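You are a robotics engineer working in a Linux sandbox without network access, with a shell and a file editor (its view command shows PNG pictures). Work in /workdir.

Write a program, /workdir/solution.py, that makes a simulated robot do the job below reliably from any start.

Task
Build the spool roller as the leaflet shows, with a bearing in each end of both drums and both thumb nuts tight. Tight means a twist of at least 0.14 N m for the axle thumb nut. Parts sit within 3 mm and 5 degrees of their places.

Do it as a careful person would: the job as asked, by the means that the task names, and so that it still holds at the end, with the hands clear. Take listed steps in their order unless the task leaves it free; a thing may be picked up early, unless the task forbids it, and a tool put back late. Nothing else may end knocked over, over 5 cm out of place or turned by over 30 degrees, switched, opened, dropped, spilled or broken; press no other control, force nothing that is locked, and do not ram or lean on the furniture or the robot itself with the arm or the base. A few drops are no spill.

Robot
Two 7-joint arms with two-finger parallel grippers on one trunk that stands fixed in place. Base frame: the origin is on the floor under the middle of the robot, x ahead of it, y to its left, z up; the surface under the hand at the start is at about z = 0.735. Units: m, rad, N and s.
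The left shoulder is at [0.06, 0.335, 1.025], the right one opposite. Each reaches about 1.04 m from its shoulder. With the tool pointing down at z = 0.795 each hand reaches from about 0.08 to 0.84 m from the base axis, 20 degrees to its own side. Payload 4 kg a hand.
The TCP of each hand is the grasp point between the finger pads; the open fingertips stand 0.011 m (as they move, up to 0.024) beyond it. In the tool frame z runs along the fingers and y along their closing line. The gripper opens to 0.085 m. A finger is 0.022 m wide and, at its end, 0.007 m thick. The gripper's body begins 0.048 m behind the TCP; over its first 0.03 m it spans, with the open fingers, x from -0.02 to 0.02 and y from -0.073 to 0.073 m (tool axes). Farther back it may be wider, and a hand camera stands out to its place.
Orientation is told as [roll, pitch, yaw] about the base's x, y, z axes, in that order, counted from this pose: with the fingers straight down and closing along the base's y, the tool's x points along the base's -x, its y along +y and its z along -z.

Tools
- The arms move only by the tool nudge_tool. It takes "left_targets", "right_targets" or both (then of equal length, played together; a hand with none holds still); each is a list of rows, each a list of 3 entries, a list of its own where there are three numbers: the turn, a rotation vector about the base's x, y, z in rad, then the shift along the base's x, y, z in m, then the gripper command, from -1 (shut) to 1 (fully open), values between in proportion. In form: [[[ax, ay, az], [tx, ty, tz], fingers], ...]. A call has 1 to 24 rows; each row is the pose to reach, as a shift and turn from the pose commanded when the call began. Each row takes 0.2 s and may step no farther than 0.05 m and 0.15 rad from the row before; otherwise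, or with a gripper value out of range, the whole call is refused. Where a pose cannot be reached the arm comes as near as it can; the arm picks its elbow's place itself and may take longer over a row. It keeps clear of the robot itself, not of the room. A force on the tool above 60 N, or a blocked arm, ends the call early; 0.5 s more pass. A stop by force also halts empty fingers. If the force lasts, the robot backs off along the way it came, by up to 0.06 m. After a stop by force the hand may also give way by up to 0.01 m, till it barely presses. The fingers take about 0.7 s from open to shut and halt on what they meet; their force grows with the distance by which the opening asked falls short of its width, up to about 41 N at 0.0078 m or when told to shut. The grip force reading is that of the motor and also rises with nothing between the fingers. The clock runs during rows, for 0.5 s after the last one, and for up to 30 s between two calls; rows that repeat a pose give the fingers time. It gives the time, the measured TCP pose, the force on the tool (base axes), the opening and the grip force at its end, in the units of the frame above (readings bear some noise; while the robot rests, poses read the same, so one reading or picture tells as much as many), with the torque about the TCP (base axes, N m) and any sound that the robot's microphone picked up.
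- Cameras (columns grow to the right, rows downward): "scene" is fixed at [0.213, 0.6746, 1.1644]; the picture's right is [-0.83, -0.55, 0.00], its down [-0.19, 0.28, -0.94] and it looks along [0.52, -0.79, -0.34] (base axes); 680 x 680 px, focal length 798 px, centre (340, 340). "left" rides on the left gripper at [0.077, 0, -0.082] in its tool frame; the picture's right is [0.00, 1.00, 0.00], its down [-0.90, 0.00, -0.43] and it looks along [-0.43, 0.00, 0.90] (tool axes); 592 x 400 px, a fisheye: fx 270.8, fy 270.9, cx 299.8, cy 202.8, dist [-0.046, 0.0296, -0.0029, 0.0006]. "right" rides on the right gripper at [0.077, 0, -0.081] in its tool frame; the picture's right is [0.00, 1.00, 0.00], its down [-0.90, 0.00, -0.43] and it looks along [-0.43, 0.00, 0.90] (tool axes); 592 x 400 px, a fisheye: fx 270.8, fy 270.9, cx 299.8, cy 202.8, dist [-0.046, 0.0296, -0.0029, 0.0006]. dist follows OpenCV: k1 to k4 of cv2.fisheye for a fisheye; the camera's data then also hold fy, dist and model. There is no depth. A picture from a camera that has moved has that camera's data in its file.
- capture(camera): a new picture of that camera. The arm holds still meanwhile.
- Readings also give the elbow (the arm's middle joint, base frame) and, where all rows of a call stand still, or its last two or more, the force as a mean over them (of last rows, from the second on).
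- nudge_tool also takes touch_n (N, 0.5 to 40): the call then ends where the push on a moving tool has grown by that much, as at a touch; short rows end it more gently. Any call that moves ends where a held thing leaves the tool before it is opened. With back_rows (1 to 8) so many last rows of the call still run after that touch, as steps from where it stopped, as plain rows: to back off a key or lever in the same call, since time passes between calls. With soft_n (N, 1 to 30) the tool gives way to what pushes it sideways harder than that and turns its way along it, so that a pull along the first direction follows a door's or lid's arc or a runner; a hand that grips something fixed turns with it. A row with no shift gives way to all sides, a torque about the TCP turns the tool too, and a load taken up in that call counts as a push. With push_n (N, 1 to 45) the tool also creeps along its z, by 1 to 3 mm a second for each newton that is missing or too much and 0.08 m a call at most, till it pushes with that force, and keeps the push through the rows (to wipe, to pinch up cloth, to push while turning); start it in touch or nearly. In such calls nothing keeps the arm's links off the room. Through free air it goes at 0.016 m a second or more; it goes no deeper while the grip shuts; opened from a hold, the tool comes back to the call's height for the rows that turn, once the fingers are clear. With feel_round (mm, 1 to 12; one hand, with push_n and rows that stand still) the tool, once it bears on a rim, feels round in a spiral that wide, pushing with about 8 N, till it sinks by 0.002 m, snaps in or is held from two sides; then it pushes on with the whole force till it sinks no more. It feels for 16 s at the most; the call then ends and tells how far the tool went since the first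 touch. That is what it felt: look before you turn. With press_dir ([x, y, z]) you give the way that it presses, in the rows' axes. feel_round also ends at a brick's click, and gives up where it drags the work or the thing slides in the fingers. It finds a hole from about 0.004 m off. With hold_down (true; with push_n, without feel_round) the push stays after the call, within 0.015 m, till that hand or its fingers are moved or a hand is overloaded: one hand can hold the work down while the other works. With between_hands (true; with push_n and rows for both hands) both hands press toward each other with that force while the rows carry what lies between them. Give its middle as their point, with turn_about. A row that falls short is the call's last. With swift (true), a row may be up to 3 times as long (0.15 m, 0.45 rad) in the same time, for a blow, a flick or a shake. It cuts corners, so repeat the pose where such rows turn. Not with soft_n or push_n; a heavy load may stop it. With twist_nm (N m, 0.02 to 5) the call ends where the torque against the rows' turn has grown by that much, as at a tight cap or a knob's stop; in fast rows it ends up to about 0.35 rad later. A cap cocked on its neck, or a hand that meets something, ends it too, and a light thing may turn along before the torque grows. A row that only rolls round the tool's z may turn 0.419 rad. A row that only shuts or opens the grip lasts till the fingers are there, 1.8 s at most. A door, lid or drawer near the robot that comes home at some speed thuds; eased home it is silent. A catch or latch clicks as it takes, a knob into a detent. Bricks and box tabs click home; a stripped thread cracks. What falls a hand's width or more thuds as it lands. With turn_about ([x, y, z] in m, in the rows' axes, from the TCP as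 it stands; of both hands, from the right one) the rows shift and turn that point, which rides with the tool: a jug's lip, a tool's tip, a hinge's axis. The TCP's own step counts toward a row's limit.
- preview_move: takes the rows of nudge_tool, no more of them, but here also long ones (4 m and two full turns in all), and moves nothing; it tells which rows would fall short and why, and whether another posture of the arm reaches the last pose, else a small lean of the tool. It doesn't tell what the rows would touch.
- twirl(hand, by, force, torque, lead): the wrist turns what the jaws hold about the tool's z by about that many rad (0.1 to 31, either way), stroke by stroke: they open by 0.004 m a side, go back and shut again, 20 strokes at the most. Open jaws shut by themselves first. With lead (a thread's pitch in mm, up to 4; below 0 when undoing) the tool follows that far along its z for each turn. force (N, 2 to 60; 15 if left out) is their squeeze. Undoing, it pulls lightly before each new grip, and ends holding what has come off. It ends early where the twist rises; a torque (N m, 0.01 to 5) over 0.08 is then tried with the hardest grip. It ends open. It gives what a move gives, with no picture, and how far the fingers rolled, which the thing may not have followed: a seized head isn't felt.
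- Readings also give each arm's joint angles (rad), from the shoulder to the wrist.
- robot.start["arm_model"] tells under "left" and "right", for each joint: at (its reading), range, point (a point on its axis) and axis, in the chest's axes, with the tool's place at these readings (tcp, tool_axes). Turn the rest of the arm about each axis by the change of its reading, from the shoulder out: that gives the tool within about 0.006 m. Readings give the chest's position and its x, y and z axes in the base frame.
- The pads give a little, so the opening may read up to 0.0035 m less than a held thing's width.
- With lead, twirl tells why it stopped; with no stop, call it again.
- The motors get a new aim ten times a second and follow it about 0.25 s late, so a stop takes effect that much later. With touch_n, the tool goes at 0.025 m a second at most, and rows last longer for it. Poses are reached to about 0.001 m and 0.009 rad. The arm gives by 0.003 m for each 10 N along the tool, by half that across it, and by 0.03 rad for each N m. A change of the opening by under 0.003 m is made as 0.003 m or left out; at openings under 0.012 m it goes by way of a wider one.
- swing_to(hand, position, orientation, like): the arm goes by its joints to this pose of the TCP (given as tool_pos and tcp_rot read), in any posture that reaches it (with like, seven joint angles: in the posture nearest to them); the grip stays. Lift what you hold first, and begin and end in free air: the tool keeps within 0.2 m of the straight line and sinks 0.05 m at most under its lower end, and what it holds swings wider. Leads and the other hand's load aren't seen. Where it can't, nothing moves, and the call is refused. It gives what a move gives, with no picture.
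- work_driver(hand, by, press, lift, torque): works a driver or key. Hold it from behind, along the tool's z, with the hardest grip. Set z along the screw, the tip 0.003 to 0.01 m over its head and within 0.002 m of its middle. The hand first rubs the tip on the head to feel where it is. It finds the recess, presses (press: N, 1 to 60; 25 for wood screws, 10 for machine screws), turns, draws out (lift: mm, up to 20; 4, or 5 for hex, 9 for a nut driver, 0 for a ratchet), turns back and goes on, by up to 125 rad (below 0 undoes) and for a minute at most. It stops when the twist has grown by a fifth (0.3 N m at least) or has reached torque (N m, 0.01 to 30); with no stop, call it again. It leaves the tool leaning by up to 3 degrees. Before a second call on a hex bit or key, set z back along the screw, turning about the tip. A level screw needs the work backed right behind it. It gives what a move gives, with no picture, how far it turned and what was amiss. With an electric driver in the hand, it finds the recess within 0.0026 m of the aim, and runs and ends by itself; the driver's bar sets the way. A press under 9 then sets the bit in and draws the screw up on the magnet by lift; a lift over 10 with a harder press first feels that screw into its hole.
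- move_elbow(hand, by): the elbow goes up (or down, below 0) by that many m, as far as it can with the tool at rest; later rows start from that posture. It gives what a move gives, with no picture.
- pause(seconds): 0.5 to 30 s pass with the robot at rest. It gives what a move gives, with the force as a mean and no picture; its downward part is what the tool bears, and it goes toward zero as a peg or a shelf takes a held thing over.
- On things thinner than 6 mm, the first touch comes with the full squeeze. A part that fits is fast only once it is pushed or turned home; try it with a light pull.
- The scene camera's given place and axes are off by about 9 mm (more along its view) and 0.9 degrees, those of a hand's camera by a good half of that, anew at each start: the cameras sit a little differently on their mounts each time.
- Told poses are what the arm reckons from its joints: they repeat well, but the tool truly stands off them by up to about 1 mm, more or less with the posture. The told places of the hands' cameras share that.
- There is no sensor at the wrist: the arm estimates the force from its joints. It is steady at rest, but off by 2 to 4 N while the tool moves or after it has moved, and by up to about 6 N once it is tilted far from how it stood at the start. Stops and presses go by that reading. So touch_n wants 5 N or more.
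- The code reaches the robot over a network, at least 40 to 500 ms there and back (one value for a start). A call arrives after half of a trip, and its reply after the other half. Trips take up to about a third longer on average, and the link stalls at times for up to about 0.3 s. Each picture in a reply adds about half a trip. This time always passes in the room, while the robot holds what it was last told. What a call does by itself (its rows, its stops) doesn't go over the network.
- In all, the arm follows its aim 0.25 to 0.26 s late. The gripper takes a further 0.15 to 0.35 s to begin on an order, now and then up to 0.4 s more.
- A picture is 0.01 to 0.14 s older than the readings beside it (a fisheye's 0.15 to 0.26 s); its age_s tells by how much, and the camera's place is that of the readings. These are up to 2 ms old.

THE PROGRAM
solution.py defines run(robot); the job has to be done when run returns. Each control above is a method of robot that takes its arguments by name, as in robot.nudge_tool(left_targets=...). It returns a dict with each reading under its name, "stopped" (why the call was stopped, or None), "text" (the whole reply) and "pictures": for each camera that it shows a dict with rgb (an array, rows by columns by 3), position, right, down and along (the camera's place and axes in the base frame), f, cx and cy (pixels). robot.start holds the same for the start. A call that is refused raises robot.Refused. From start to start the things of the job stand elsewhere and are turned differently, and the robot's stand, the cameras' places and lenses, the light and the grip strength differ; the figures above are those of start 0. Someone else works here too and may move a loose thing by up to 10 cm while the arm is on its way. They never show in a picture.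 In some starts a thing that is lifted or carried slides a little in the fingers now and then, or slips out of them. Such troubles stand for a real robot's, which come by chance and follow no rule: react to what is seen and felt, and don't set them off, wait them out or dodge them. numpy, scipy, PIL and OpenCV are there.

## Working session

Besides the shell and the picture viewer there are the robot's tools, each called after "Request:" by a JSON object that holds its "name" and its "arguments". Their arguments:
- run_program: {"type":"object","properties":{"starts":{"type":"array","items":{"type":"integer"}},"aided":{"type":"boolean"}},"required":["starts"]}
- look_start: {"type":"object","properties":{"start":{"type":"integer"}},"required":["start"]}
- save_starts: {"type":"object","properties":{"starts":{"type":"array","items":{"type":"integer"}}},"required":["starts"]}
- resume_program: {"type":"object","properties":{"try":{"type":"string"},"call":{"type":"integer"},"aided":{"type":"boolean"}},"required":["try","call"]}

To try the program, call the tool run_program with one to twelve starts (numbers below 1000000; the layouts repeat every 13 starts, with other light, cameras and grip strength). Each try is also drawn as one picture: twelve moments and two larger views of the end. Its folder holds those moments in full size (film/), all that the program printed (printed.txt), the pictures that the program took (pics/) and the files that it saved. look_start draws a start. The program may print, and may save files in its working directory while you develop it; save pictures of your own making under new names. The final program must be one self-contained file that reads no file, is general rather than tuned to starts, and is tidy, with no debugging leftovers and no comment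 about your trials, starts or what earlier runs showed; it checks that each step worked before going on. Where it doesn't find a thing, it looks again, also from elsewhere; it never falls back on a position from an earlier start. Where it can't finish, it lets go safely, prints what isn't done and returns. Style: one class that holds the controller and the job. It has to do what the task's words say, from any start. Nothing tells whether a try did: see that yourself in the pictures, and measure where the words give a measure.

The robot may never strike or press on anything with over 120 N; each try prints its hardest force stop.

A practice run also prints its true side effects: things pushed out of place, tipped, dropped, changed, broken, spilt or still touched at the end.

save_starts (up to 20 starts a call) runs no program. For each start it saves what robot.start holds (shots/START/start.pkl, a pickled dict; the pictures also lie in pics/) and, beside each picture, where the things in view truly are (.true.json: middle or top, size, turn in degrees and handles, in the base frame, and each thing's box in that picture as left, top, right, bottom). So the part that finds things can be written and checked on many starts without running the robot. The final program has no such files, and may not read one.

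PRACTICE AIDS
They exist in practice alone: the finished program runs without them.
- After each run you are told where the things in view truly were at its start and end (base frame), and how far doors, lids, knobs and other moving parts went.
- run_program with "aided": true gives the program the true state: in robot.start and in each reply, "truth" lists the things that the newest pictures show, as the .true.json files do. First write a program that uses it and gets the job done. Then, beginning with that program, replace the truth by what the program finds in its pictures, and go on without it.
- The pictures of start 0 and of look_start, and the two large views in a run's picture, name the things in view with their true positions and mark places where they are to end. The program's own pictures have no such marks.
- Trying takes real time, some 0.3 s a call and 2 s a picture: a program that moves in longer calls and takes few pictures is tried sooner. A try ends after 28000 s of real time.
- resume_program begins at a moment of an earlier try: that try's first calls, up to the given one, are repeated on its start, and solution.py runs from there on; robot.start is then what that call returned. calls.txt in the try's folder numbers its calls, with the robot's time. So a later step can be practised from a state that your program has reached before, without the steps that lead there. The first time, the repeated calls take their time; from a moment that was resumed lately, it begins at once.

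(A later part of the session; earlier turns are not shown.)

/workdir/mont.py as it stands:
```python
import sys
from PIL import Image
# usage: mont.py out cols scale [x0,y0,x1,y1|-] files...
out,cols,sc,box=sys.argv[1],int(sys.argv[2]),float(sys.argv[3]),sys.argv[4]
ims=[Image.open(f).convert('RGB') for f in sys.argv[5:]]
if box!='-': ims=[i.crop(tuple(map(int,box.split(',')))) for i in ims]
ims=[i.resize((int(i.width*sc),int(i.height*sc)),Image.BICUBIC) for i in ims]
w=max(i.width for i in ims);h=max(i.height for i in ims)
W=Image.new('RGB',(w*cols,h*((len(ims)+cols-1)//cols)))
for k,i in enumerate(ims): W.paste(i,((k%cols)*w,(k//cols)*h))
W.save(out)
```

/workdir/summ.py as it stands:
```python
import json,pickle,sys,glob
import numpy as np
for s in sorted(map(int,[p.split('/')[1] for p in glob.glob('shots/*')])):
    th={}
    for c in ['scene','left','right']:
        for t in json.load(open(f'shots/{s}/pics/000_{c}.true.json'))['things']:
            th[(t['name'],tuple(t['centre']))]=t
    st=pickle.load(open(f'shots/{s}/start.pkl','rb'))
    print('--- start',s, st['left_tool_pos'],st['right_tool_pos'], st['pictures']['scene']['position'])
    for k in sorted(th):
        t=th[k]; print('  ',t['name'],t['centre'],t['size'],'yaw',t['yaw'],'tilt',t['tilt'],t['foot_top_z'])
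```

View /workdir/v/a.png

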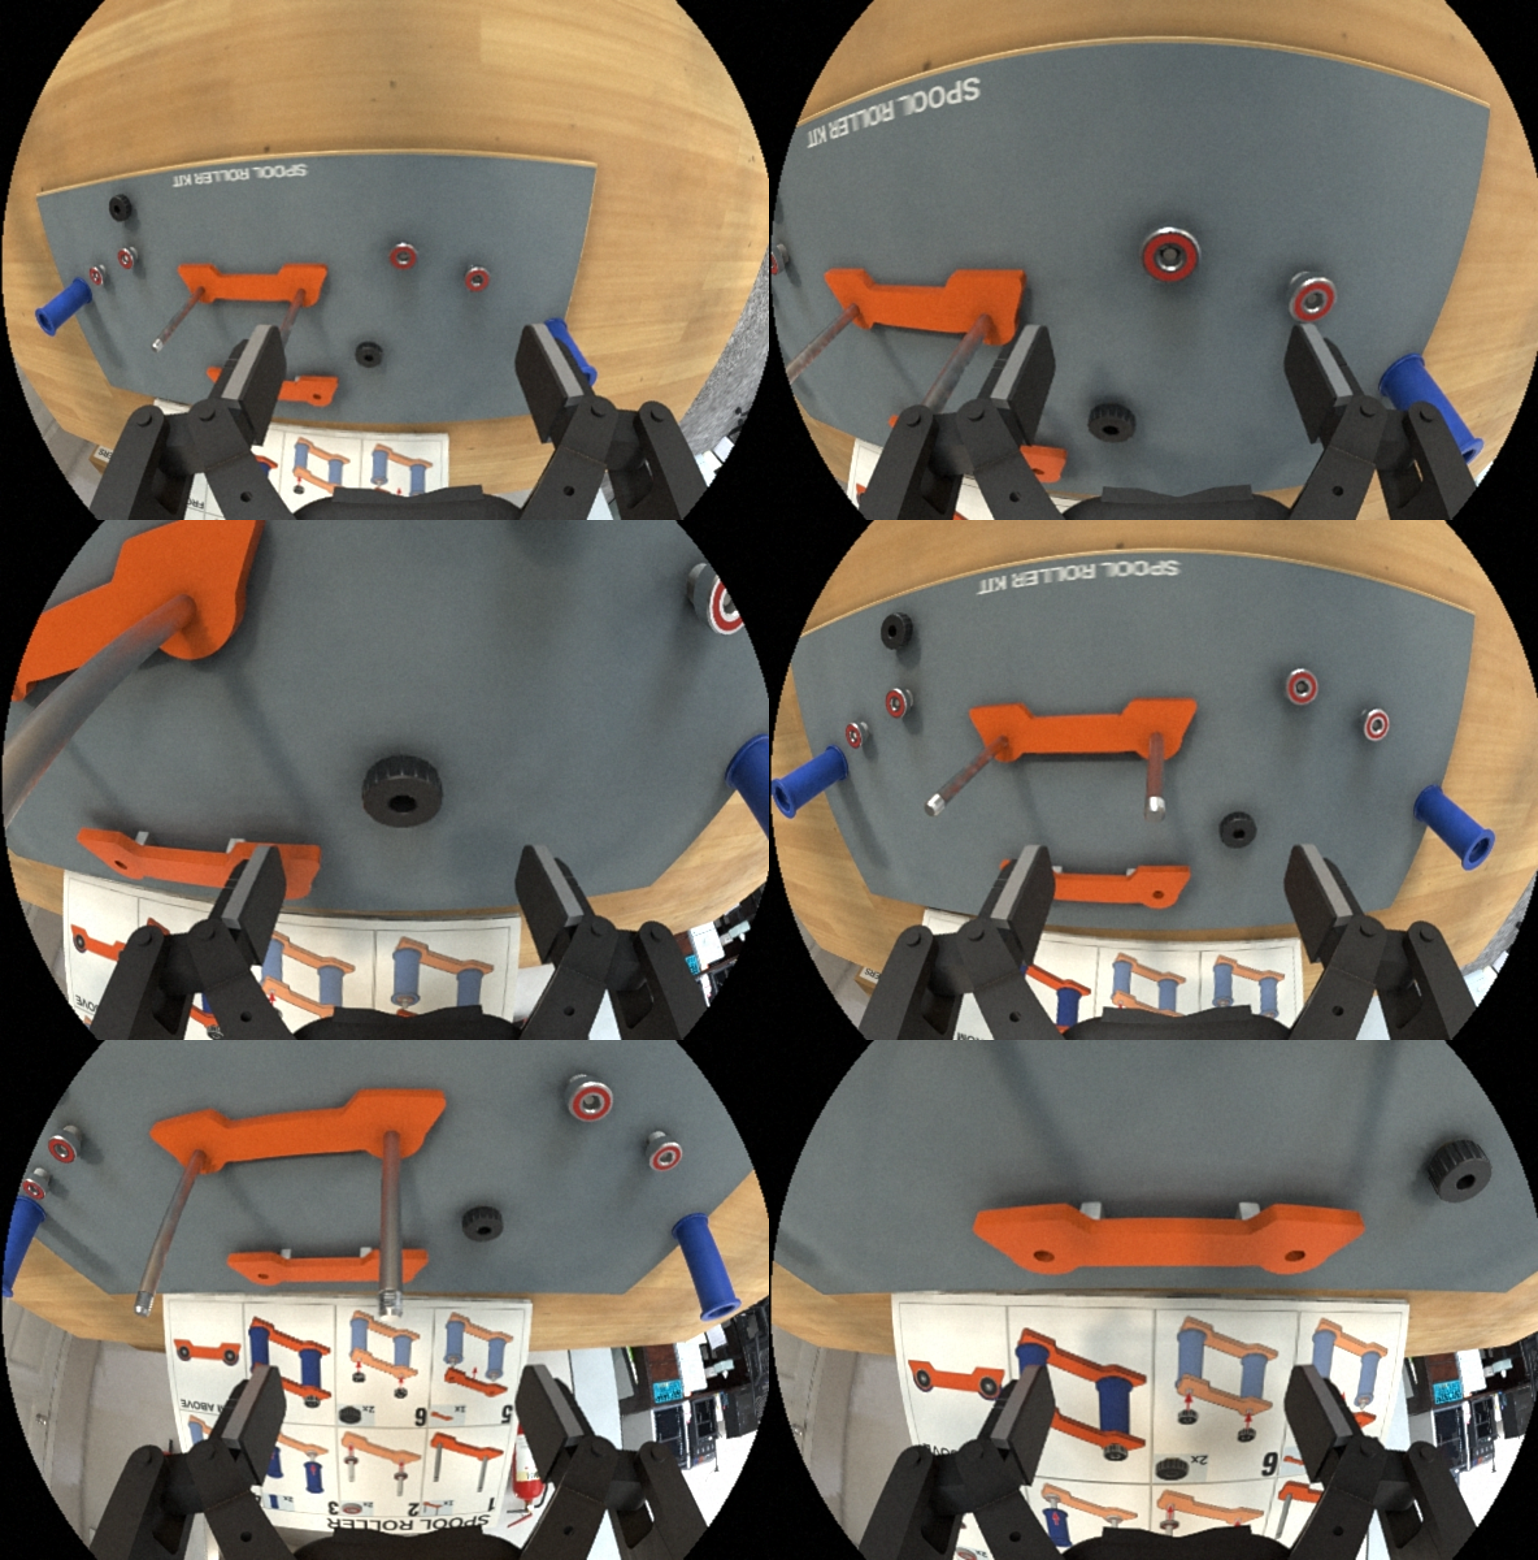

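View /workdir/v/b.png

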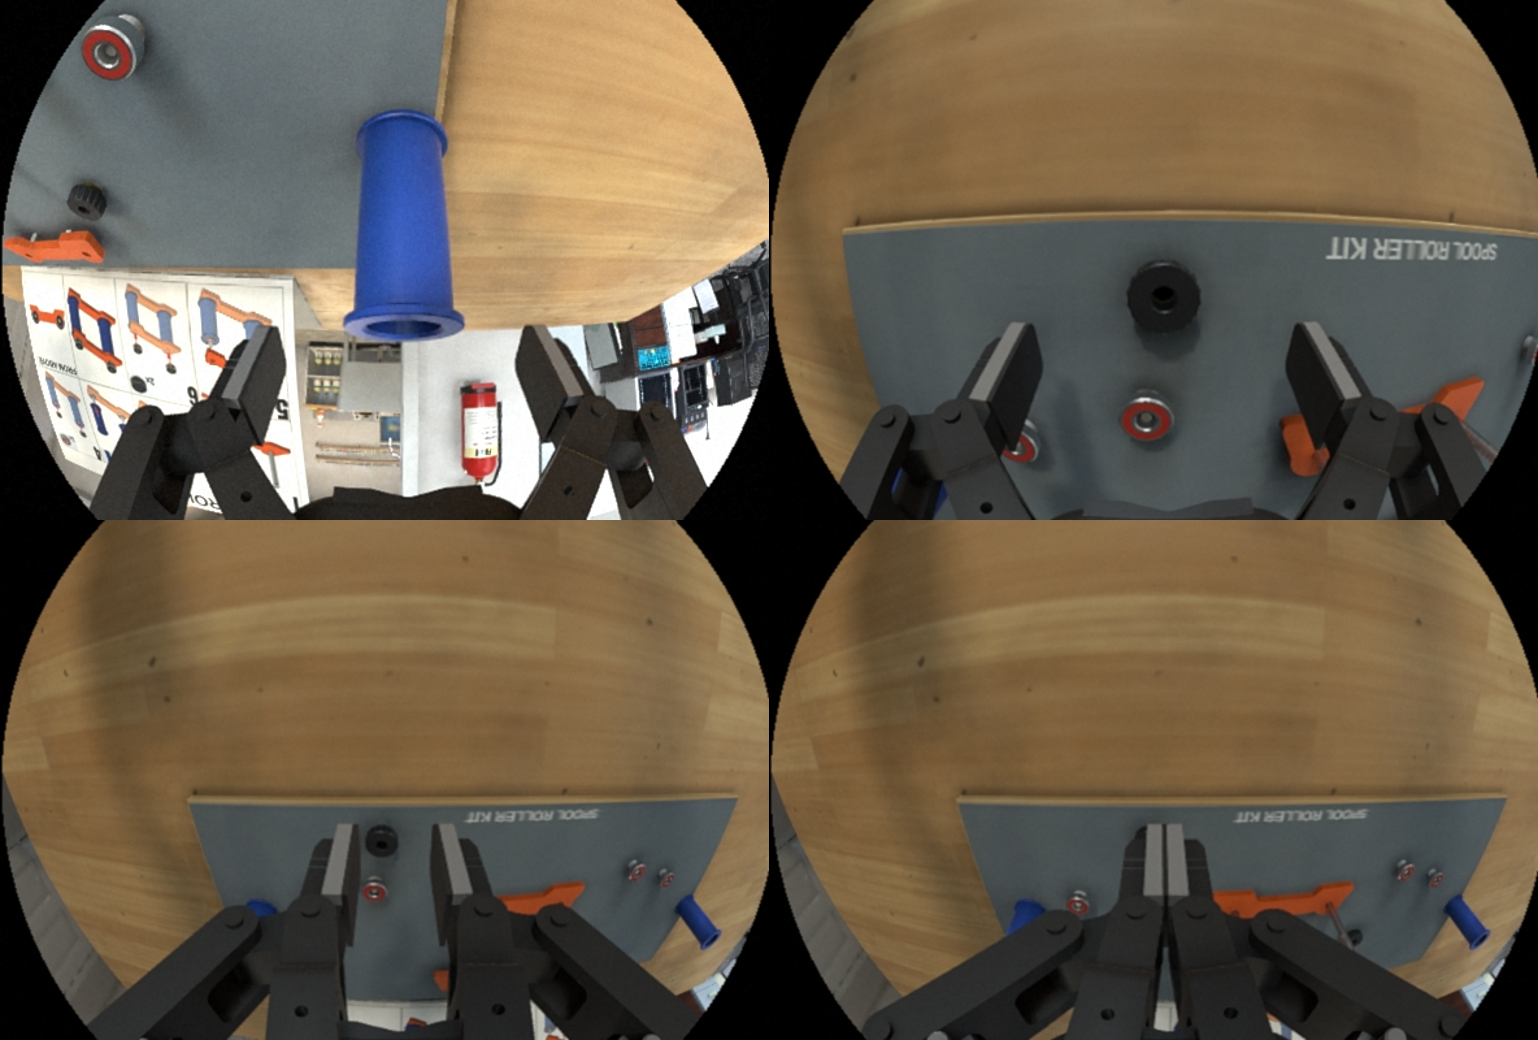

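View /workdir/runs/002_start10/pics/013_scene.png

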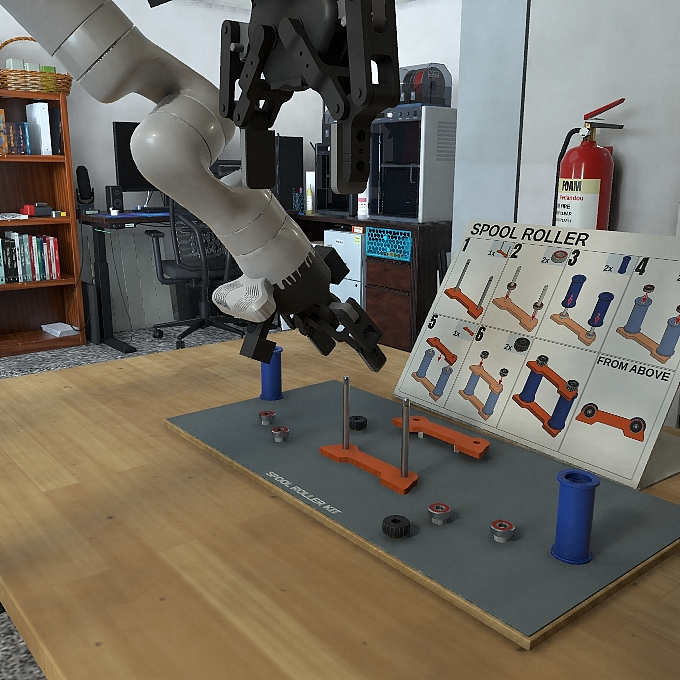

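```bash
cd /workdir; cat > lib.py <<'E'
import numpy as np, pickle
from scipy.spatial.transform import Rotation as Rot
R0=np.diag([-1.,1,-1]); UP=np.array([0,0,1.])
def ori(az,tilt):
    a,t=np.radians([az,tilt]); d=np.array([np.cos(a),np.sin(a),0])
    x=np.cos(t)*d+np.sin(t)*UP; z=np.sin(t)*d-np.cos(t)*UP
    return np.column_stack([x,np.cross(z,x),z])
def rv(w): return Rot.from_rotvec(w).as_matrix()
def lg(R): return Rot.from_matrix(R).as_rotvec()
def G(w): return float(np.clip(w/0.0425-1,-1,1))
np.set_printoptions(suppress=True,precision=4,linewidth=200)
class X:
    def __init__(s,robot):
        s.r=robot; s.last=robot.start; s.log=[]
        s.g={h:(G(s.last[h+'_grip_width']) if s.last[h+'_finger_force']<10 else -1.) for h in('left','right')}
        s.cmd={h:s.pose(h) for h in ('left','right')}
    def pose(s,h):
        return np.array(s.last[h+'_tool_pos']), Rot.from_euler('xyz',s.last[h+'_tcp_rot']).as_matrix()@R0
    def rep(s,h,tag=''):
        L=s.last
        print(tag,h,'t',L['time'],'p',np.array(L[h+'_tool_pos']),'F',L[h+'_force'],'T',L[h+'_torque'],'w',L[h+'_grip_width'],'f',L[h+'_finger_force'],L['stopped'],
              {k:v for k,v in L.items() if not k.startswith(('left','right','chest')) and k not in('text','time','stopped','truth','pictures')})
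    def path(s,h,poses,g=None,step=0.04,hold=0,quiet=False,rstep=0.14,**kw):
        p0,Ra=s.cmd[h]
        if g is not None: s.g[h]=g
        seq=[]; pa,Rb=p0,Ra
        for p,R in poses:
            p=np.array(p,float); d=p-pa; w=lg(R@Rb.T)
            n=int(max(1,np.ceil(np.linalg.norm(d)/step),np.ceil(np.linalg.norm(w)/rstep)))
            seq+=[(pa+d*(i+1)/n,rv(w*(i+1)/n)@Rb) for i in range(n)]
            pa,Rb=p,R
        seq+=[seq[-1]]*hold
        while seq:
            part,seq=seq[:20],seq[20:]
            p0,Ra=s.cmd[h]
            rows=[[list(lg(R@Ra.T)),list(p-p0),s.g[h]] for p,R in part]
            s.last=s.r.nudge_tool(**{h+'_targets':rows},**kw)
            if s.last['stopped'] or any(k in kw for k in('push_n','soft_n')):
                s.cmd[h]=s.pose(h); break
            s.cmd[h]=part[-1]
        p1,R1=s.pose(h)
        if not quiet: s.rep(h,'err %s %s'%(np.round((p1-pa)*1e3,1),np.round(lg(R1@Rb.T),3)))
    def go(s,h,p,R=None,**kw):
        s.path(h,[(p,s.cmd[h][1] if R is None else R)],**kw)
    def at(s,h,pt,R,off,**kw): s.go(h,np.array(pt)-R@np.array(off),R,**kw)
    def grip(s,h,w):
        s.g[h]=G(w); s.last=s.r.nudge_tool(**{h+'_targets':[[[0,0,0],[0,0,0],s.g[h]]]}); s.rep(h,'grip')
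    def cap(s,c,names=()):
        r=s.r.capture(camera=c); pic=r['pictures'][c]
        s.log.append(dict(cam=c,pic=pic,read={k:v for k,v in s.last.items() if k not in('pictures','text')},truth=r.get('truth')))
        for t in r.get('truth') or []:
            if any(n in t['name'] for n in names): print('   ',t['name'],t['centre'],t['yaw'],t['tilt'],t['foot_top_z'])
        return r
    def save(s): pickle.dump(s.log,open('log.pkl','wb'))
    def turn_round(s,h,p):
        sg=1 if h=='left' else -1
        p0=s.cmd[h][0]; p=np.array(p)
        s.path(h,[(p0+(p-p0)*k/4,ori(180+sg*40*k,0)) for k in range(1,5)])
E
cat > solution.py <<'E'
import sys; sys.path.insert(0,'/workdir')
from lib import *
def run(robot):
    x=X(robot); h='left'
    x.turn_round(h,[0.52,0.25,1.03])
    R=ori(-20,37); off=[-0.003,0,0.020]
    x.at(h,[0.635,0.155,0.88],R,off); x.cap(h); x.cap('scene')
    print(x.last['left_joint angles'],x.last['left_elbow'])
    p=x.cmd[h][0].copy()
    for d in [(.3,0,0),(.6,0,0),(.9,0,0),(.6,0,0),(.3,0,0),(0,0,0),(0,.3,0),(0,.6,0),(0,.9,0),(0,.6,0),(0,.3,0),(0,0,0),(0,0,-1),(0,0,-2),(0,0,-1),(0,0,0)]:
        x.go(h,p+np.array(d)*1e-3,quiet=True); print(d,np.round((x.pose(h)[0]-p)*1e3,1),x.last['left_force'],x.last['left_torque'])
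    x.grip(h,0.045)
    x.at(h,[0.670,0.075,0.86],R,off); x.cap(h)
    x.at(h,[0.670,0.075,0.842],R,off); x.cap(h)
    x.at(h,[0.670,0.075,0.86],R,off)
    x.at(h,[0.635,0.155,0.86],R,off)
    x.at(h,[0.635,0.155,0.777],R,off); x.cap(h)
    x.at(h,[0.635,0.155,0.7565],R,off,step=0.01); x.cap(h)
    x.grip(h,0); x.cap(h,['bearing'])
    x.at(h,[0.635,0.155,0.77],R,off,step=0.005)
    x.at(h,[0.635,0.155,0.86],R,off); x.cap(h,['bearing'])
    x.at(h,[0.670,0.075,0.852],R,off); x.cap(h,['bearing']); x.cap('scene')
    x.at(h,[0.670,0.075,0.83],R,off,step=0.002,touch_n=6); x.cap(h,['bearing','cheek'])
    x.save()
E
```

```text
(no output)
```

Request:
{"name": "run_program", "arguments": {"starts": [10], "aided": true}}

```text
start 10: the program ran to its end; ended at 37 s after 41 calls; force stops 0; side effects: roller bearing0 is still touched; picture: runs/003_start10/film.png
truly, at the start (base frame, m): drum bearing middle [0.635, 0.155, 0.756], turned -90.0 degrees; roller drum middle [0.723, 0.305, 0.783], turned -168.0 degrees; drum bearing middle [0.655, 0.215, 0.756], turned -90.0 degrees; drum bearing middle [0.635, -0.115, 0.756], turned -90.0 degrees; roller drum middle [0.682, -0.231, 0.783], turned -74.0 degrees; drum bearing middle [0.655, -0.175, 0.756], turned -90.0 degrees; loose cheek middle [0.786, 0.02, 0.758], turned -90.0 degrees; axle thumb nut middle [0.736, 0.125, 0.753], turned 102.0 degrees; axle thumb nut middle [0.584, -0.108, 0.753], turned 162.0 degrees; axle cheek middle [0.666, 0.02, 0.794], turned -90.0 degrees; spool roller kit board middle [0.705, 0.02, 0.746], turned -90.0 degrees
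truly, at the end (base frame, m): drum bearing middle [0.67, 0.075, 0.846], turned -91.0 degrees; roller drum middle [0.723, 0.305, 0.783], turned -168.0 degrees; drum bearing middle [0.655, 0.215, 0.756], turned -90.0 degrees; drum bearing middle [0.635, -0.115, 0.756], turned -90.0 degrees; roller drum middle [0.682, -0.231, 0.783], turned -74.0 degrees; drum bearing middle [0.655, -0.175, 0.756], turned -90.0 degrees; loose cheek middle [0.786, 0.02, 0.758], turned -90.0 degrees; axle thumb nut middle [0.736, 0.125, 0.753], turned 102.0 degrees; axle thumb nut middle [0.584, -0.108, 0.753], turned 162.0 degrees; axle cheek middle [0.666, 0.02, 0.794], turned -90.0 degrees; spool roller kit board middle [0.705, 0.02, 0.746], turned -90.0 degrees; leaflet middle [0.973, 0.007, 0.868], turned -93.0 degrees
ft t 25.9 p [0.6254 0.1582 0.8782] F [-1.3, 0.5, 1.2] T [-0.13, -0.15, 0.25] w 0.0452 f 0.2 None {}
err [-0.1  0.   0.3] [ 0.002  0.001 -0.   ] left t 27.1 p [0.6258 0.1583 0.7951] F [-2.3, 1.1, 1.8] T [-0.04, -0.25, 0.23] w 0.0452 f 0.0 None {}
err [-0.2  0.3 -0.4] [0.003 0.003 0.002] left t 28.5 p [0.6257 0.1586 0.7739] F [-1.9, 0.5, 1.4] T [0.02, -0.27, 0.22] w 0.0452 f 0.0 None {}
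grip left t 29.9 p [0.6259 0.1583 0.7748] F [-2.7, 0.7, 1.0] T [-0.11, -0.28, 0.36] w 0.0216 f 37.6 None {}
    drum bearing [0.634, 0.155, 0.757] -90.0 3 [0.753, 0.762]
    drum bearing [0.655, 0.215, 0.756] -90.0 0 [0.753, 0.76]
    drum bearing [0.635, -0.115, 0.756] -90.0 0 [0.753, 0.76]
    drum bearing [0.655, -0.175, 0.756] -90.0 0 [0.753, 0.76]
err [-0.  -0.3  0.1] [0.001 0.004 0.   ] left t 31.3 p [0.6259 0.158  0.7879] F [-2.3, 0.9, 1.8] T [-0.05, -0.33, 0.22] w 0.0216 f 38.4 None {}
err [-0.1 -0.1  0.6] [ 0.003  0.003 -0.   ] left t 32.5 p [0.6258 0.1582 0.8784] F [-2.2, 1.1, 1.7] T [-0.12, -0.27, 0.18] w 0.0216 f 37.8 None {}
    drum bearing [0.635, 0.155, 0.861] -91.0 3 [0.857, 0.865]
    drum bearing [0.655, 0.215, 0.756] -90.0 0 [0.753, 0.76]
    drum bearing [0.635, -0.115, 0.756] -90.0 0 [0.753, 0.76]
    drum bearing [0.655, -0.175, 0.756] -90.0 0 [0.753, 0.76]
err [-0.3 -0.2 -0.2] [0.003 0.004 0.002] left t 33.9 p [0.6606 0.0781 0.8696] F [-1.7, 1.5, 1.2] T [-0.07, -0.18, 0.15] w 0.0216 f 37.8 None {}
    drum bearing [0.669, 0.074, 0.852] -91.0 3 [0.848, 0.856]
    drum bearing [0.655, 0.215, 0.756] -90.0 0 [0.753, 0.76]
    drum bearing [0.635, -0.115, 0.756] -90.0 0 [0.753, 0.76]
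    drum bearing [0.655, -0.175, 0.756] -90.0 0 [0.753, 0.76]
err [ 0.2 -0.1 15.3] [0.    0.001 0.   ] left t 36.5 p [0.6611 0.0782 0.8631] F [-1.4, 1.1, 2.3] T [-0.14, -0.17, 0.15] w 0.0216 f 37.8 stopped in row 8 (left hand): the force on the tool changed by as much as was asked; the commanded pose now lies on the row's line, as far along as the tool got {'stopped in row 8 (left hand)': "the force on the tool changed by as much as was asked; the commanded pose now lies on the row's line, as far along as the tool got"}
    drum bearing [0.67, 0.075, 0.846] -91.0 3 [0.842, 0.85]
    drum bearing [0.655, 0.215, 0.756] -90.0 0 [0.753, 0.76]
    drum bearing [0.635, -0.115, 0.756] -90.0 0 [0.753, 0.76]
    drum bearing [0.655, -0.175, 0.756] -90.0 0 [0.753, 0.76]
    loose cheek [0.786, 0.02, 0.758] -90.0 0 [0.755, 0.762]
    axle cheek [0.666, 0.02, 0.794] -90.0 0 [0.746, 0.842]
```

Request:
{"name": "save_starts", "arguments": {"starts": [13,14,17,19,20,1304]}}

```text
shots/13: start.pkl, pics/000_scene.true.json, pics/000_right.true.json, pics/000_left.true.json
shots/14: start.pkl, pics/000_scene.true.json, pics/000_right.true.json, pics/000_left.true.json
shots/17: start.pkl, pics/000_scene.true.json, pics/000_right.true.json, pics/000_left.true.json
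shots/19: start.pkl, pics/000_scene.true.json, pics/000_right.true.json, pics/000_left.true.json
shots/20: start.pkl, pics/000_scene.true.json, pics/000_right.true.json, pics/000_left.true.json
shots/1304: start.pkl, pics/000_scene.true.json, pics/000_right.true.json, pics/000_left.true.json
```

```bash
cd /workdir; python3 summ.py | awk '/start (13|14|17|19|20|1304) /{f=1} f' | grep -v bearing; head -24 runs/003_start10/printed.txt | cut -c1-200; P=runs/003_start10/pics; ls $P/*png
```

```text
--- start 13 [0.4062, 0.2149, 1.094] [0.4276, -0.1688, 1.0964] [0.3684 0.7346 1.2129]
   axle thumb nut [0.546, -0.079, 0.747] [0.025, 0.025, 0.014] yaw -108.0 tilt 61 [0.73, 0.763]
   axle thumb nut [0.593, 0.132, 0.753] [0.025, 0.025, 0.014] yaw 152.0 tilt 0 [0.746, 0.76]
   loose cheek [0.786, 0.02, 0.758] [0.146, 0.038, 0.007] yaw -90.0 tilt 0 [0.755, 0.762]
   roller drum [0.652, 0.312, 0.783] [0.036, 0.036, 0.074] yaw 20.0 tilt 0 [0.746, 0.82]
   roller drum [0.782, -0.252, 0.783] [0.036, 0.036, 0.074] yaw 103.0 tilt 0 [0.746, 0.82]
--- start 14 [0.4983, 0.2173, 1.0256] [0.4314, -0.1578, 1.0853] [ 0.4222 -0.7608  1.0979]
   axle cheek [0.666, 0.02, 0.794] [0.146, 0.038, 0.096] yaw -90.0 tilt 0 [0.746, 0.842]
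   axle thumb nut [0.546, 0.097, 0.746] [0.025, 0.025, 0.014] yaw 113.0 tilt 51 [0.729, 0.764]
   axle thumb nut [0.591, -0.098, 0.753] [0.025, 0.025, 0.014] yaw -4.0 tilt 0 [0.746, 0.76]
   loose cheek [0.786, 0.02, 0.758] [0.146, 0.038, 0.007] yaw -90.0 tilt 0 [0.755, 0.762]
   roller drum [0.706, -0.254, 0.783] [0.036, 0.036, 0.074] yaw -140.0 tilt 0 [0.746, 0.82]
   roller drum [0.713, 0.207, 0.783] [0.036, 0.036, 0.074] yaw -113.0 tilt 0 [0.746, 0.82]
   spool roller kit board [0.705, 0.02, 0.746] [0.6, 0.3, 0.022] yaw -90.0 tilt 0 [0.735, 0.757]
--- start 17 [0.5026, 0.207, 1.026] [0.4533, -0.2999, 1.0738] [ 1.203  -0.6863  1.2161]
   axle cheek [0.734, -0.07, 0.794] [0.146, 0.038, 0.096] yaw 90.0 tilt 0 [0.746, 0.842]
   axle thumb nut [0.69, 0.052, 0.753] [0.025, 0.025, 0.014] yaw 90.0 tilt 0 [0.746, 0.76]
   axle thumb nut [0.842, -0.205, 0.753] [0.025, 0.025, 0.014] yaw -102.0 tilt 0 [0.746, 0.76]
   leaflet [0.44, -0.07, 0.868] [0.41, 0.193, 0.265] yaw 90.0 tilt 0 [0.735, 1.0]
   loose cheek [0.614, -0.07, 0.758] [0.146, 0.038, 0.007] yaw 90.0 tilt 0 [0.755, 0.762]
   roller drum [0.59, -0.293, 0.783] [0.036, 0.036, 0.074] yaw -139.0 tilt 0 [0.746, 0.82]
   roller drum [0.62, 0.125, 0.783] [0.036, 0.036, 0.074] yaw -31.0 tilt 0 [0.746, 0.82]
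   spool roller kit board [0.695, -0.07, 0.746] [0.6, 0.3, 0.022] yaw 90.0 tilt 0 [0.735, 0.757]
--- start 19 [0.5092, 0.1904, 1.0072] [0.4994, -0.2141, 1.0121] [0.1228 0.5568 1.081 ]
   axle cheek [0.666, 0.02, 0.794] [0.146, 0.038, 0.096] yaw -90.0 tilt 0 [0.746, 0.842]
   axle thumb nut [0.524, -0.05, 0.742] [0.025, 0.025, 0.014] yaw -164.0 tilt 180 [0.735, 0.749]
   axle thumb nut [0.578, 0.142, 0.753] [0.025, 0.025, 0.014] yaw -110.0 tilt 0 [0.746, 0.76]
   loose cheek [0.786, 0.02, 0.758] [0.146, 0.038, 0.007] yaw -90.0 tilt 0 [0.755, 0.762]
   roller drum [0.65, -0.239, 0.783] [0.036, 0.036, 0.074] yaw 69.0 tilt 0 [0.746, 0.82]
   roller drum [0.801, 0.174, 0.783] [0.036, 0.036, 0.074] yaw 90.0 tilt 0 [0.746, 0.82]
   spool roller kit board [0.705, 0.02, 0.746] [0.6, 0.3, 0.022] yaw -90.0 tilt 0 [0.735, 0.757]
--- start 20 [0.487, 0.241, 0.9961] [0.4284, -0.1669, 1.0864] [ 0.4217 -0.6997  1.1946]
   axle cheek [0.666, 0.02, 0.794] [0.146, 0.038, 0.096] yaw -90.0 tilt 0 [0.746, 0.842]
   axle thumb nut [0.541, -0.069, 0.747] [0.025, 0.025, 0.014] yaw 100.0 tilt 90 [0.732, 0.762]
   axle thumb nut [0.687, 0.134, 0.753] [0.025, 0.025, 0.014] yaw -78.0 tilt 0 [0.746, 0.76]
   loose cheek [0.786, 0.02, 0.758] [0.146, 0.038, 0.007] yaw -90.0 tilt 0 [0.755, 0.762]
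   roller drum [0.652, -0.247, 0.783] [0.036, 0.036, 0.074] yaw -118.0 tilt 0 [0.746, 0.82]
   roller drum [0.785, 0.256, 0.783] [0.036, 0.036, 0.074] yaw 131.0 tilt 0 [0.746, 0.82]
   spool roller kit board [0.705, 0.02, 0.746] [0.6, 0.3, 0.022] yaw -90.0 tilt 0 [0.735, 0.757]
--- start 1304 [0.5157, 0.1719, 1.0244] [0.498, -0.217, 1.0191] [ 1.044  -0.7602  1.204 ]
   axle cheek [0.734, -0.07, 0.794] [0.146, 0.038, 0.096] yaw 90.0 tilt 0 [0.746, 0.842]
   axle thumb nut [0.69, 0.052, 0.753] [0.025, 0.025, 0.014] yaw 90.0 tilt 0 [0.746, 0.76]
   axle thumb nut [0.842, -0.205, 0.753] [0.025, 0.025, 0.014] yaw -102.0 tilt 0 [0.746, 0.76]
   leaflet [0.44, -0.07, 0.868] [0.41, 0.193, 0.265] yaw 90.0 tilt 0 [0.735, 1.0]
   loose cheek [0.614, -0.07, 0.758] [0.146, 0.038, 0.007] yaw 90.0 tilt 0 [0.755, 0.762]
   roller drum [0.59, -0.293, 0.783] [0.036, 0.036, 0.074] yaw -139.0 tilt 0 [0.746, 0.82]
   roller drum [0.62, 0.125, 0.783] [0.036, 0.036, 0.074] yaw -31.0 tilt 0 [0.746, 0.82]
   spool roller kit board [0.695, -0.07, 0.746] [0.6, 0.3, 0.022] yaw 90.0 tilt 0 [0.735, 0.757]
err [-0.4  0.1  0.1] [0.001 0.004 0.007] left t 4.6 p [0.5196 0.2501 1.0301] F [-1.2, -0.3, 0.5] T [0.07, -0.33, -0.09] w 0.0853 f 0.1 None {}
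err [-0.4  0.5  0.1] [0.003 0.004 0.002] left t 6.7 p [0.6255 0.1588 0.8979] F [-1.0, 0.2, 0.2] T [-0.14, -0.24, 0.35] w 0.0853 f 0.0 None {}
[0.213, 0.522, -0.073, 1.941, -0.279, 0.044, 0.36] [0.266, 0.2908, 1.39]
(0.3, 0, 0) [0.6 0.  0.2] [-1.1, 0.2, 1.1] [-0.03, -0.06, 0.4]
(0.6, 0, 0) [ 0.5 -0.1  0.2] [-1.1, 0.3, 1.2] [-0.04, -0.06, 0.39]
(0.9, 0, 0) [0.6 0.  0.3] [-1.1, 0.3, 1.1] [-0.04, -0.06, 0.38]
(0.6, 0, 0) [0.6 0.  0.2] [-1.1, 0.3, 1.2] [-0.04, -0.06, 0.39]
(0.3, 0, 0) [0.6 0.  0.2] [-1.1, 0.3, 1.1] [-0.04, -0.07, 0.39]
(0, 0, 0) [0.5 0.  0.2] [-1.1, 0.3, 1.1] [-0.04, -0.06, 0.38]
(0, 0.3, 0) [-0.4  0.4  0.1] [-0.5, 0.2, 1.0] [-0.04, 0.05, 0.46]
(0, 0.6, 0) [-0.3  0.4  0.1] [-0.5, 0.2, 0.9] [-0.04, 0.04, 0.46]
(0, 0.9, 0) [-0.3  0.4  0. ] [-0.6, 0.2, 0.9] [-0.04, 0.03, 0.47]
(0, 0.6, 0) [-0.3  0.4  0. ] [-0.5, 0.2, 0.9] [-0.03, 0.05, 0.46]
(0, 0.3, 0) [-0.3  0.4  0. ] [-0.4, 0.2, 0.9] [-0.03, 0.04, 0.46]
(0, 0, 0) [-0.4  0.4  0. ] [-0.4, 0.1, 1.0] [-0.02, 0.05, 0.46]
(0, 0, -1) [ 0.1  0.5 -1. ] [-0.4, -0.4, 1.8] [0.16, -0.2, 0.41]
(0, 0, -2) [-0.3  0.5 -2.2] [-0.1, -0.5, 2.0] [0.1, 0.09, 0.25]
(0, 0, -1) [ 0.5 -0.1 -1.1] [-0.3, 0.4, 1.6] [-0.07, 0.05, 0.19]
(0, 0, 0) [ 0.4 -0.1  0.1] [-0.2, 1.0, 1.9] [-0.21, -0.02, -0.01]
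grip left t 21.4 p [0.6262 0.1583 0.8979] F [0.0, 1.0, 1.8] T [-0.23, -0.01, -0.01] w 0.0452 f 0.0 None {}
err [ 0.1 -0.2 -0.1] [0.003 0.004 0.002] left t 22.6 p [0.661  0.0781 0.8777] F [-3.3, 0.2, 2.2] T [-0.01, -0.24, 0.22] w 0.0452 f 0.0 None {}
err [-0.1  0.1  0.6] [ 0.002  0.001 -0.   ] left t 23.6 p [0.6608 0.0784 0.8604] F [-3.9, 0.3, 1.9] T [0.0, -0.54, 0.35] w 0.0452 f 0.1 None {}
err [-0.   0.3  0.1] [0.003 0.003 0.002] left t 24.6 p [0.6609 0.0786 0.8779] F [-2.8, 0.8, 1.9] T [-0.05, -0.18, 0.33] w 0.0452 f 0.1 None {}
err [-0.5 -0.1  0.4] [0.001 0.002 0.   ] left t 25.9 p [0.6254 0.1582 0.8782] F [-1.3, 0.5, 1.2] T [-0.13, -0.15, 0.25] w 0.0452 f 0.2 None {}
runs/003_start10/pics/000_left.png
runs/003_start10/pics/000_right.png
runs/003_start10/pics/000_scene.png
runs/003_start10/pics/004_left.png
runs/003_start10/pics/005_scene.png
runs/003_start10/pics/026_left.png
runs/003_start10/pics/029_left.png
runs/003_start10/pics/033_left.png
runs/003_start10/pics/035_left.png
runs/003_start10/pics/038_left.png
runs/003_start10/pics/041_left.png
runs/003_start10/pics/044_left.png
runs/003_start10/pics/045_scene.png
runs/003_start10/pics/047_left.png
```

```bash
cd /workdir; P=runs/003_start10/pics; python3 mont.py v/a.png 3 2 180,110,420,370 $(ls $P/*left.png | tail -9)
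```

```text
(no output)
```

View /workdir/v/a.png

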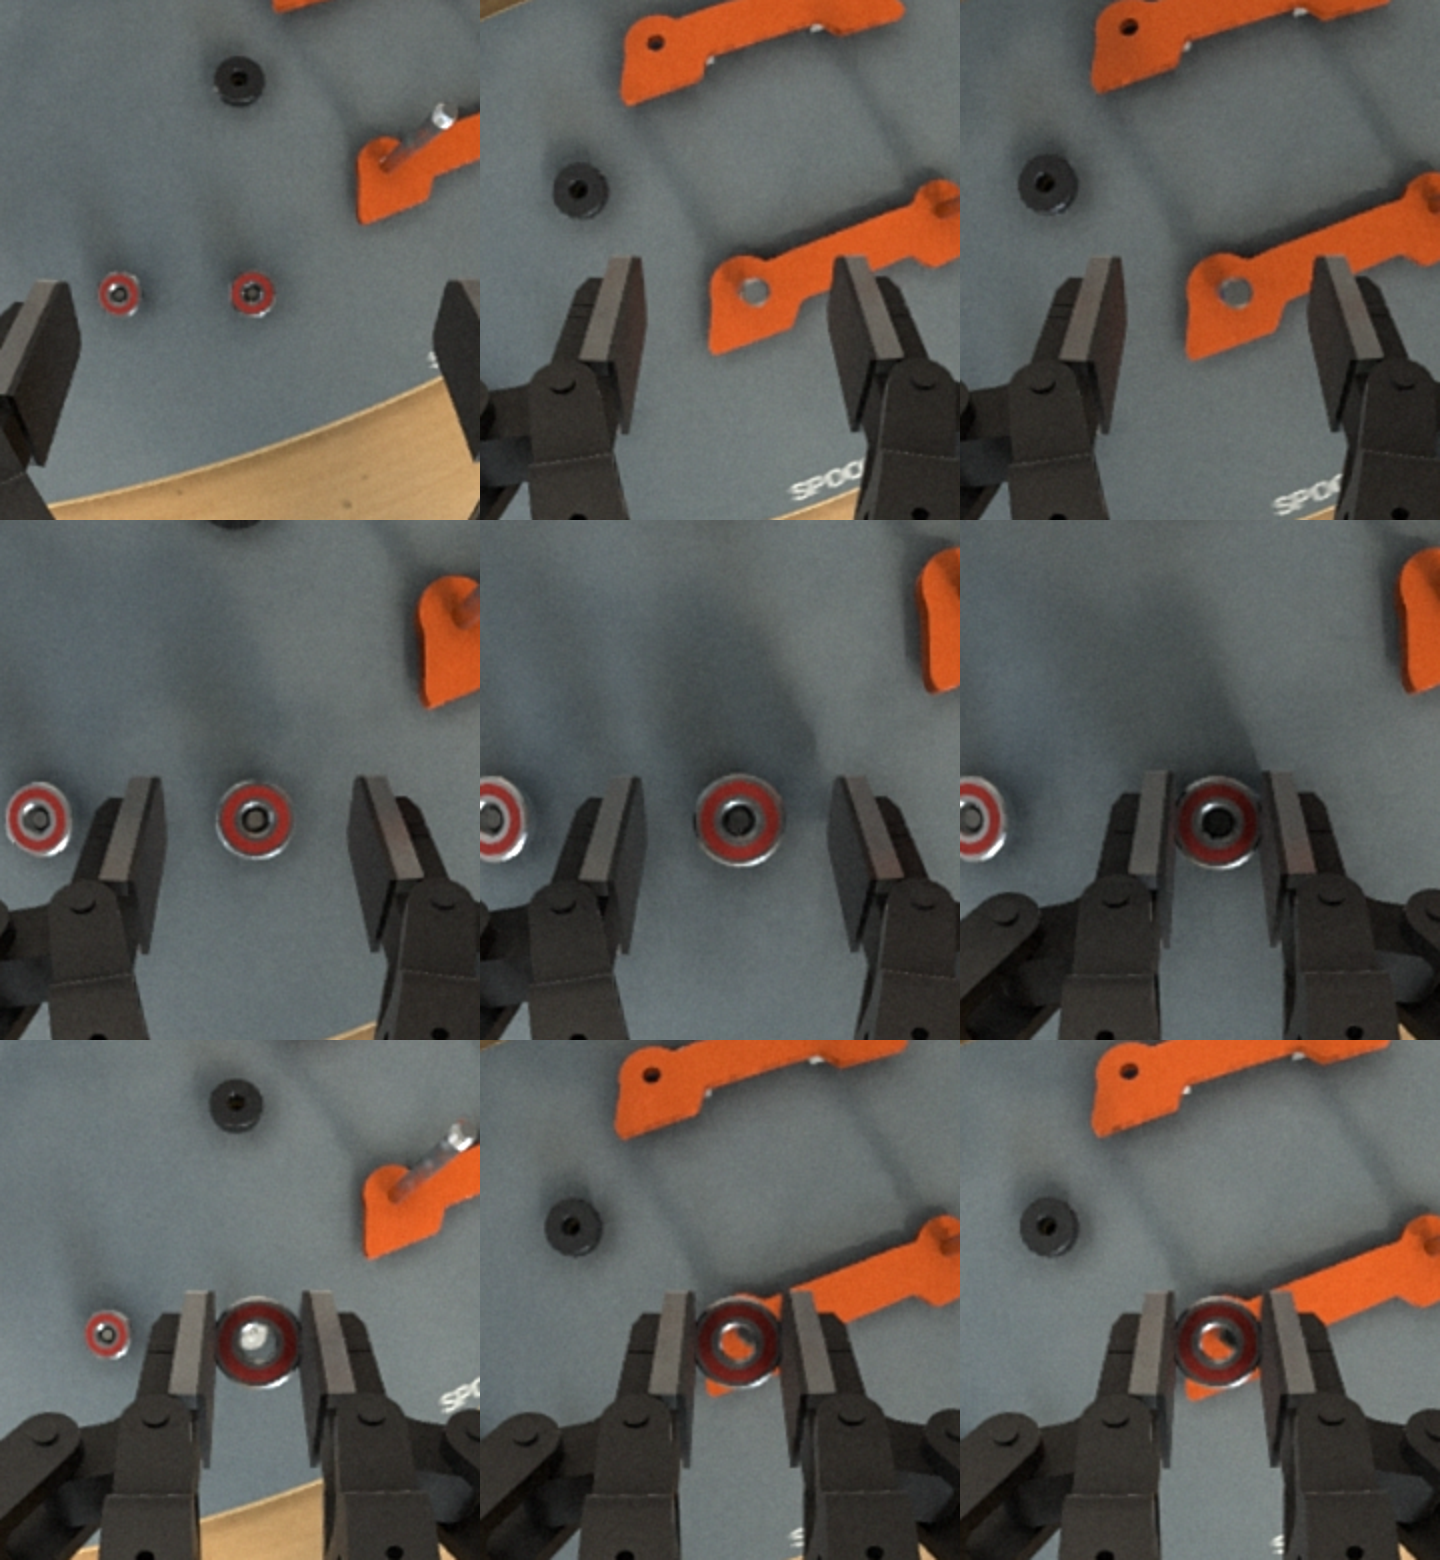

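```bash
cd /workdir; cat > geo.py <<'E'
import numpy as np, cv2, pickle, json
from scipy.spatial.transform import Rotation as Rot
from scipy.optimize import least_squares
from scipy import ndimage as ndi
np.set_printoptions(suppress=True,precision=4,linewidth=200)
class Cam:
    def __init__(s,pic,d=np.zeros(6)):
        s.pic=pic; s.rgb=pic['rgb']
        R=np.column_stack([pic['right'],pic['down'],pic['along']]); u,_,vt=np.linalg.svd(R); R=u@vt
        s.p=np.array(pic['position'])+R@d[:3]; s.R=R@Rot.from_rotvec(d[3:]).as_matrix()
        s.f=np.array([pic['f'],pic.get('fy',pic['f'])]); s.c=np.array([pic['cx'],pic['cy']]); s.k=pic.get('dist')
    def proj(s,P):
        q=(np.asarray(P,float)-s.p)@s.R
        if s.k is None: return q[...,:2]/q[...,2:]*s.f+s.c
        r=np.hypot(q[...,0],q[...,1])+1e-12; t=np.arctan2(r,q[...,2]); t2=t*t; k=s.k
        return q[...,:2]*(t*(1+t2*(k[0]+t2*(k[1]+t2*(k[2]+t2*k[3]))))/r)[...,None]*s.f+s.c
    def ray(s,uv):
        m=(np.asarray(uv,float)-s.c)/s.f
        if s.k is None: d=np.concatenate([m,np.ones(m.shape[:-1]+(1,))],-1)
        else:
            r=np.hypot(m[...,0],m[...,1])+1e-12; t=r.copy(); k=s.k
            for _ in range(8):
                t2=t*t; t=r/(1+t2*(k[0]+t2*(k[1]+t2*(k[2]+t2*k[3]))))
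            d=np.concatenate([m*(np.sin(t)/r)[...,None],np.cos(t)[...,None]],-1)
        return d@s.R.T
    def onz(s,uv,z):
        d=s.ray(uv); return s.p+d*((z-s.p[2])/d[...,2])[...,None]
    def ortho(s,c,z,hx,hy,res):
        xs=c[0]+np.arange(hx,-hx,-res); ys=c[1]+np.arange(hy,-hy,-res)
        P=np.stack(np.broadcast_arrays(xs[:,None],ys[None,:],z),-1); uv=s.proj(P).astype(np.float32)
        return cv2.remap(s.rgb,uv[...,0],uv[...,1],cv2.INTER_CUBIC),xs,ys
E
cat > m1.py <<'E'
from geo import *
from PIL import Image
L=[l for l in pickle.load(open('runs/003_start10/log.pkl','rb')) if l['cam']=='left']
def loadpic(b):
    d=json.load(open(b+'.json')); d['rgb']=np.array(Image.open(b+'.png').convert('RGB')); return d
pics=[l['pic'] for l in L[:5]]+[loadpic('runs/002_start10/pics/%03d_left'%i) for i in (2,4,10,12)]
B=np.array([[.635,.155,.760],[.655,.215,.760],[.635,-.115,.76],[.655,-.175,.76]])
def ring(c,b):
    im,xs,ys=c.ortho(b,b[2],0.022,0.022,0.0002); f=im.astype(float)
    red=(f[...,0]-np.maximum(f[...,1],f[...,2]))/(f[...,0]+10)
    m=(red>0.35)
    if m.sum()<1000: return None
    m=ndi.binary_fill_holes(m); lab,n=ndi.label(m); k=np.argmax(np.bincount(lab.ravel())[1:])+1
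    i,j=np.nonzero(lab==k); r=np.sqrt(len(i)/np.pi)*0.2
    inner=np.sqrt(((lab==k)&~(red>0.35)).sum()/np.pi)*0.2
    if not 8<r<11: return None
    return np.array([xs[0]-i.mean()*0.0002,ys[0]-j.mean()*0.0002,b[2]]),r,inner
d=np.zeros(6)
for it in range(3):
    obs=[]
    for i,p in enumerate(pics):
        c=Cam(p,d)
        for b in B:
            r=ring(c,b)
            if r: obs.append((i,b,c.proj(r[0])));  (it==2) and print(i,(r[0]-b)*1e3,r[1:])
    s=least_squares(lambda d:np.concatenate([Cam(pics[i],d).proj(b)-uv for i,b,uv in obs]),d,loss='soft_l1',f_scale=.5); d=s.x
    print(d,np.abs(s.fun).mean())
np.save('d10.npy',d)
ims=[Cam(pics[1],d).ortho([.666,.02],.753,.03,.085,.000125)[0],Cam(pics[7],d).ortho([.666,.02],.753,.03,.085,.000125)[0],Cam(loadpic('runs/002_start10/pics/016_left'),d).ortho([.786,.02],.762,.03,.085,.000125)[0]]
for im in ims:
    for k in range(0,im.shape[0],80): im[k,::4]=(255,255,255)
    for k in range(40,im.shape[1],80): im[::4,k]=(255,255,255)
Image.fromarray(np.vstack(ims)).save('v/a.png')
E
python3 m1.py
```

```text
[-0.0033 -0.0003 -0.0018 -0.0114 -0.0069 -0.0009] 0.5573651031002157
[-0.0033 -0.0003 -0.0018 -0.0114 -0.0069 -0.0008] 0.559154905850979
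0 [-0.0678 -0.4134  0.    ] (np.float64(9.521942447872227), np.float64(5.598853238957037))
0 [-0.031  -0.7603  0.    ] (np.float64(9.232045013136135), np.float64(5.856711819371454))
0 [-0.5632 -1.0774  0.    ] (np.float64(9.280189804410599), np.float64(5.4746743175339425))
1 [-0.7197 -1.9734  0.    ] (np.float64(9.537974914588913), np.float64(5.272079216169708))
1 [-0.9596 -2.3431  0.    ] (np.float64(9.464269753769633), np.float64(5.539410891793226))
2 [-0.0001 -0.038   0.    ] (np.float64(9.552647704755428), np.float64(5.334501272361916))
2 [-0.0869 -0.1717  0.    ] (np.float64(9.367586104389295), np.float64(5.305782348918438))
3 [-0.3676  0.2893  0.    ] (np.float64(9.368265678266964), np.float64(5.8251037645000014))
3 [-0.4339 -0.0542  0.    ] (np.float64(9.029148799825622), np.float64(6.192735670721229))
3 [-0.3358 -0.2478  0.    ] (np.float64(9.365547086892754), np.float64(5.097726856947582))
4 [-0.4486 -0.3749  0.    ] (np.float64(9.252709170183204), np.float64(5.99104521482556))
4 [-0.4775 -0.9049  0.    ] (np.float64(8.916337654736028), np.float64(6.273422855807178))
5 [-0.0071 -1.7261  0.    ] (np.float64(9.455521182425807), np.float64(5.584051974199751))
5 [ 0.0906 -1.7535  0.    ] (np.float64(9.43462646703277), np.float64(5.465363640187808))
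5 [-0.2191 -1.7267  0.    ] (np.float64(9.347856971262141), np.float64(5.327336055867583))
6 [-0.1105 -0.1034  0.    ] (np.float64(9.412332735441977), np.float64(5.645279958046467))
6 [-0.3332 -0.7869  0.    ] (np.float64(9.123139209687507), np.float64(5.929093002318132))
7 [-0.1949 -1.2589  0.    ] (np.float64(9.076265671759781), np.float64(6.12970627070618))
7 [-0.1    -1.2621  0.    ] (np.float64(8.695111509714753), np.float64(6.52121160476751))
7 [-0.2239 -1.9243  0.    ] (np.float64(9.621045416286442), np.float64(5.179493914232344))
7 [-0.1757 -1.9781  0.    ] (np.float64(9.5619732120223), np.float64(5.2332955780514965))
8 [-0.0292 -0.1255  0.    ] (np.float64(9.076967056226016), np.float64(6.09533673519126))
8 [-0.2111 -0.3276  0.    ] (np.float64(8.886299374006866), np.float64(6.22963412437101))
8 [0.1478 1.6358 0.    ] (np.float64(9.570624475354135), np.float64(5.121399674068052))
8 [0.0101 2.3017 0.    ] (np.float64(9.461578747245582), np.float64(5.078959851813597))
[-0.0033 -0.0003 -0.0018 -0.0113 -0.0069 -0.0009] 0.5592742839319373
```

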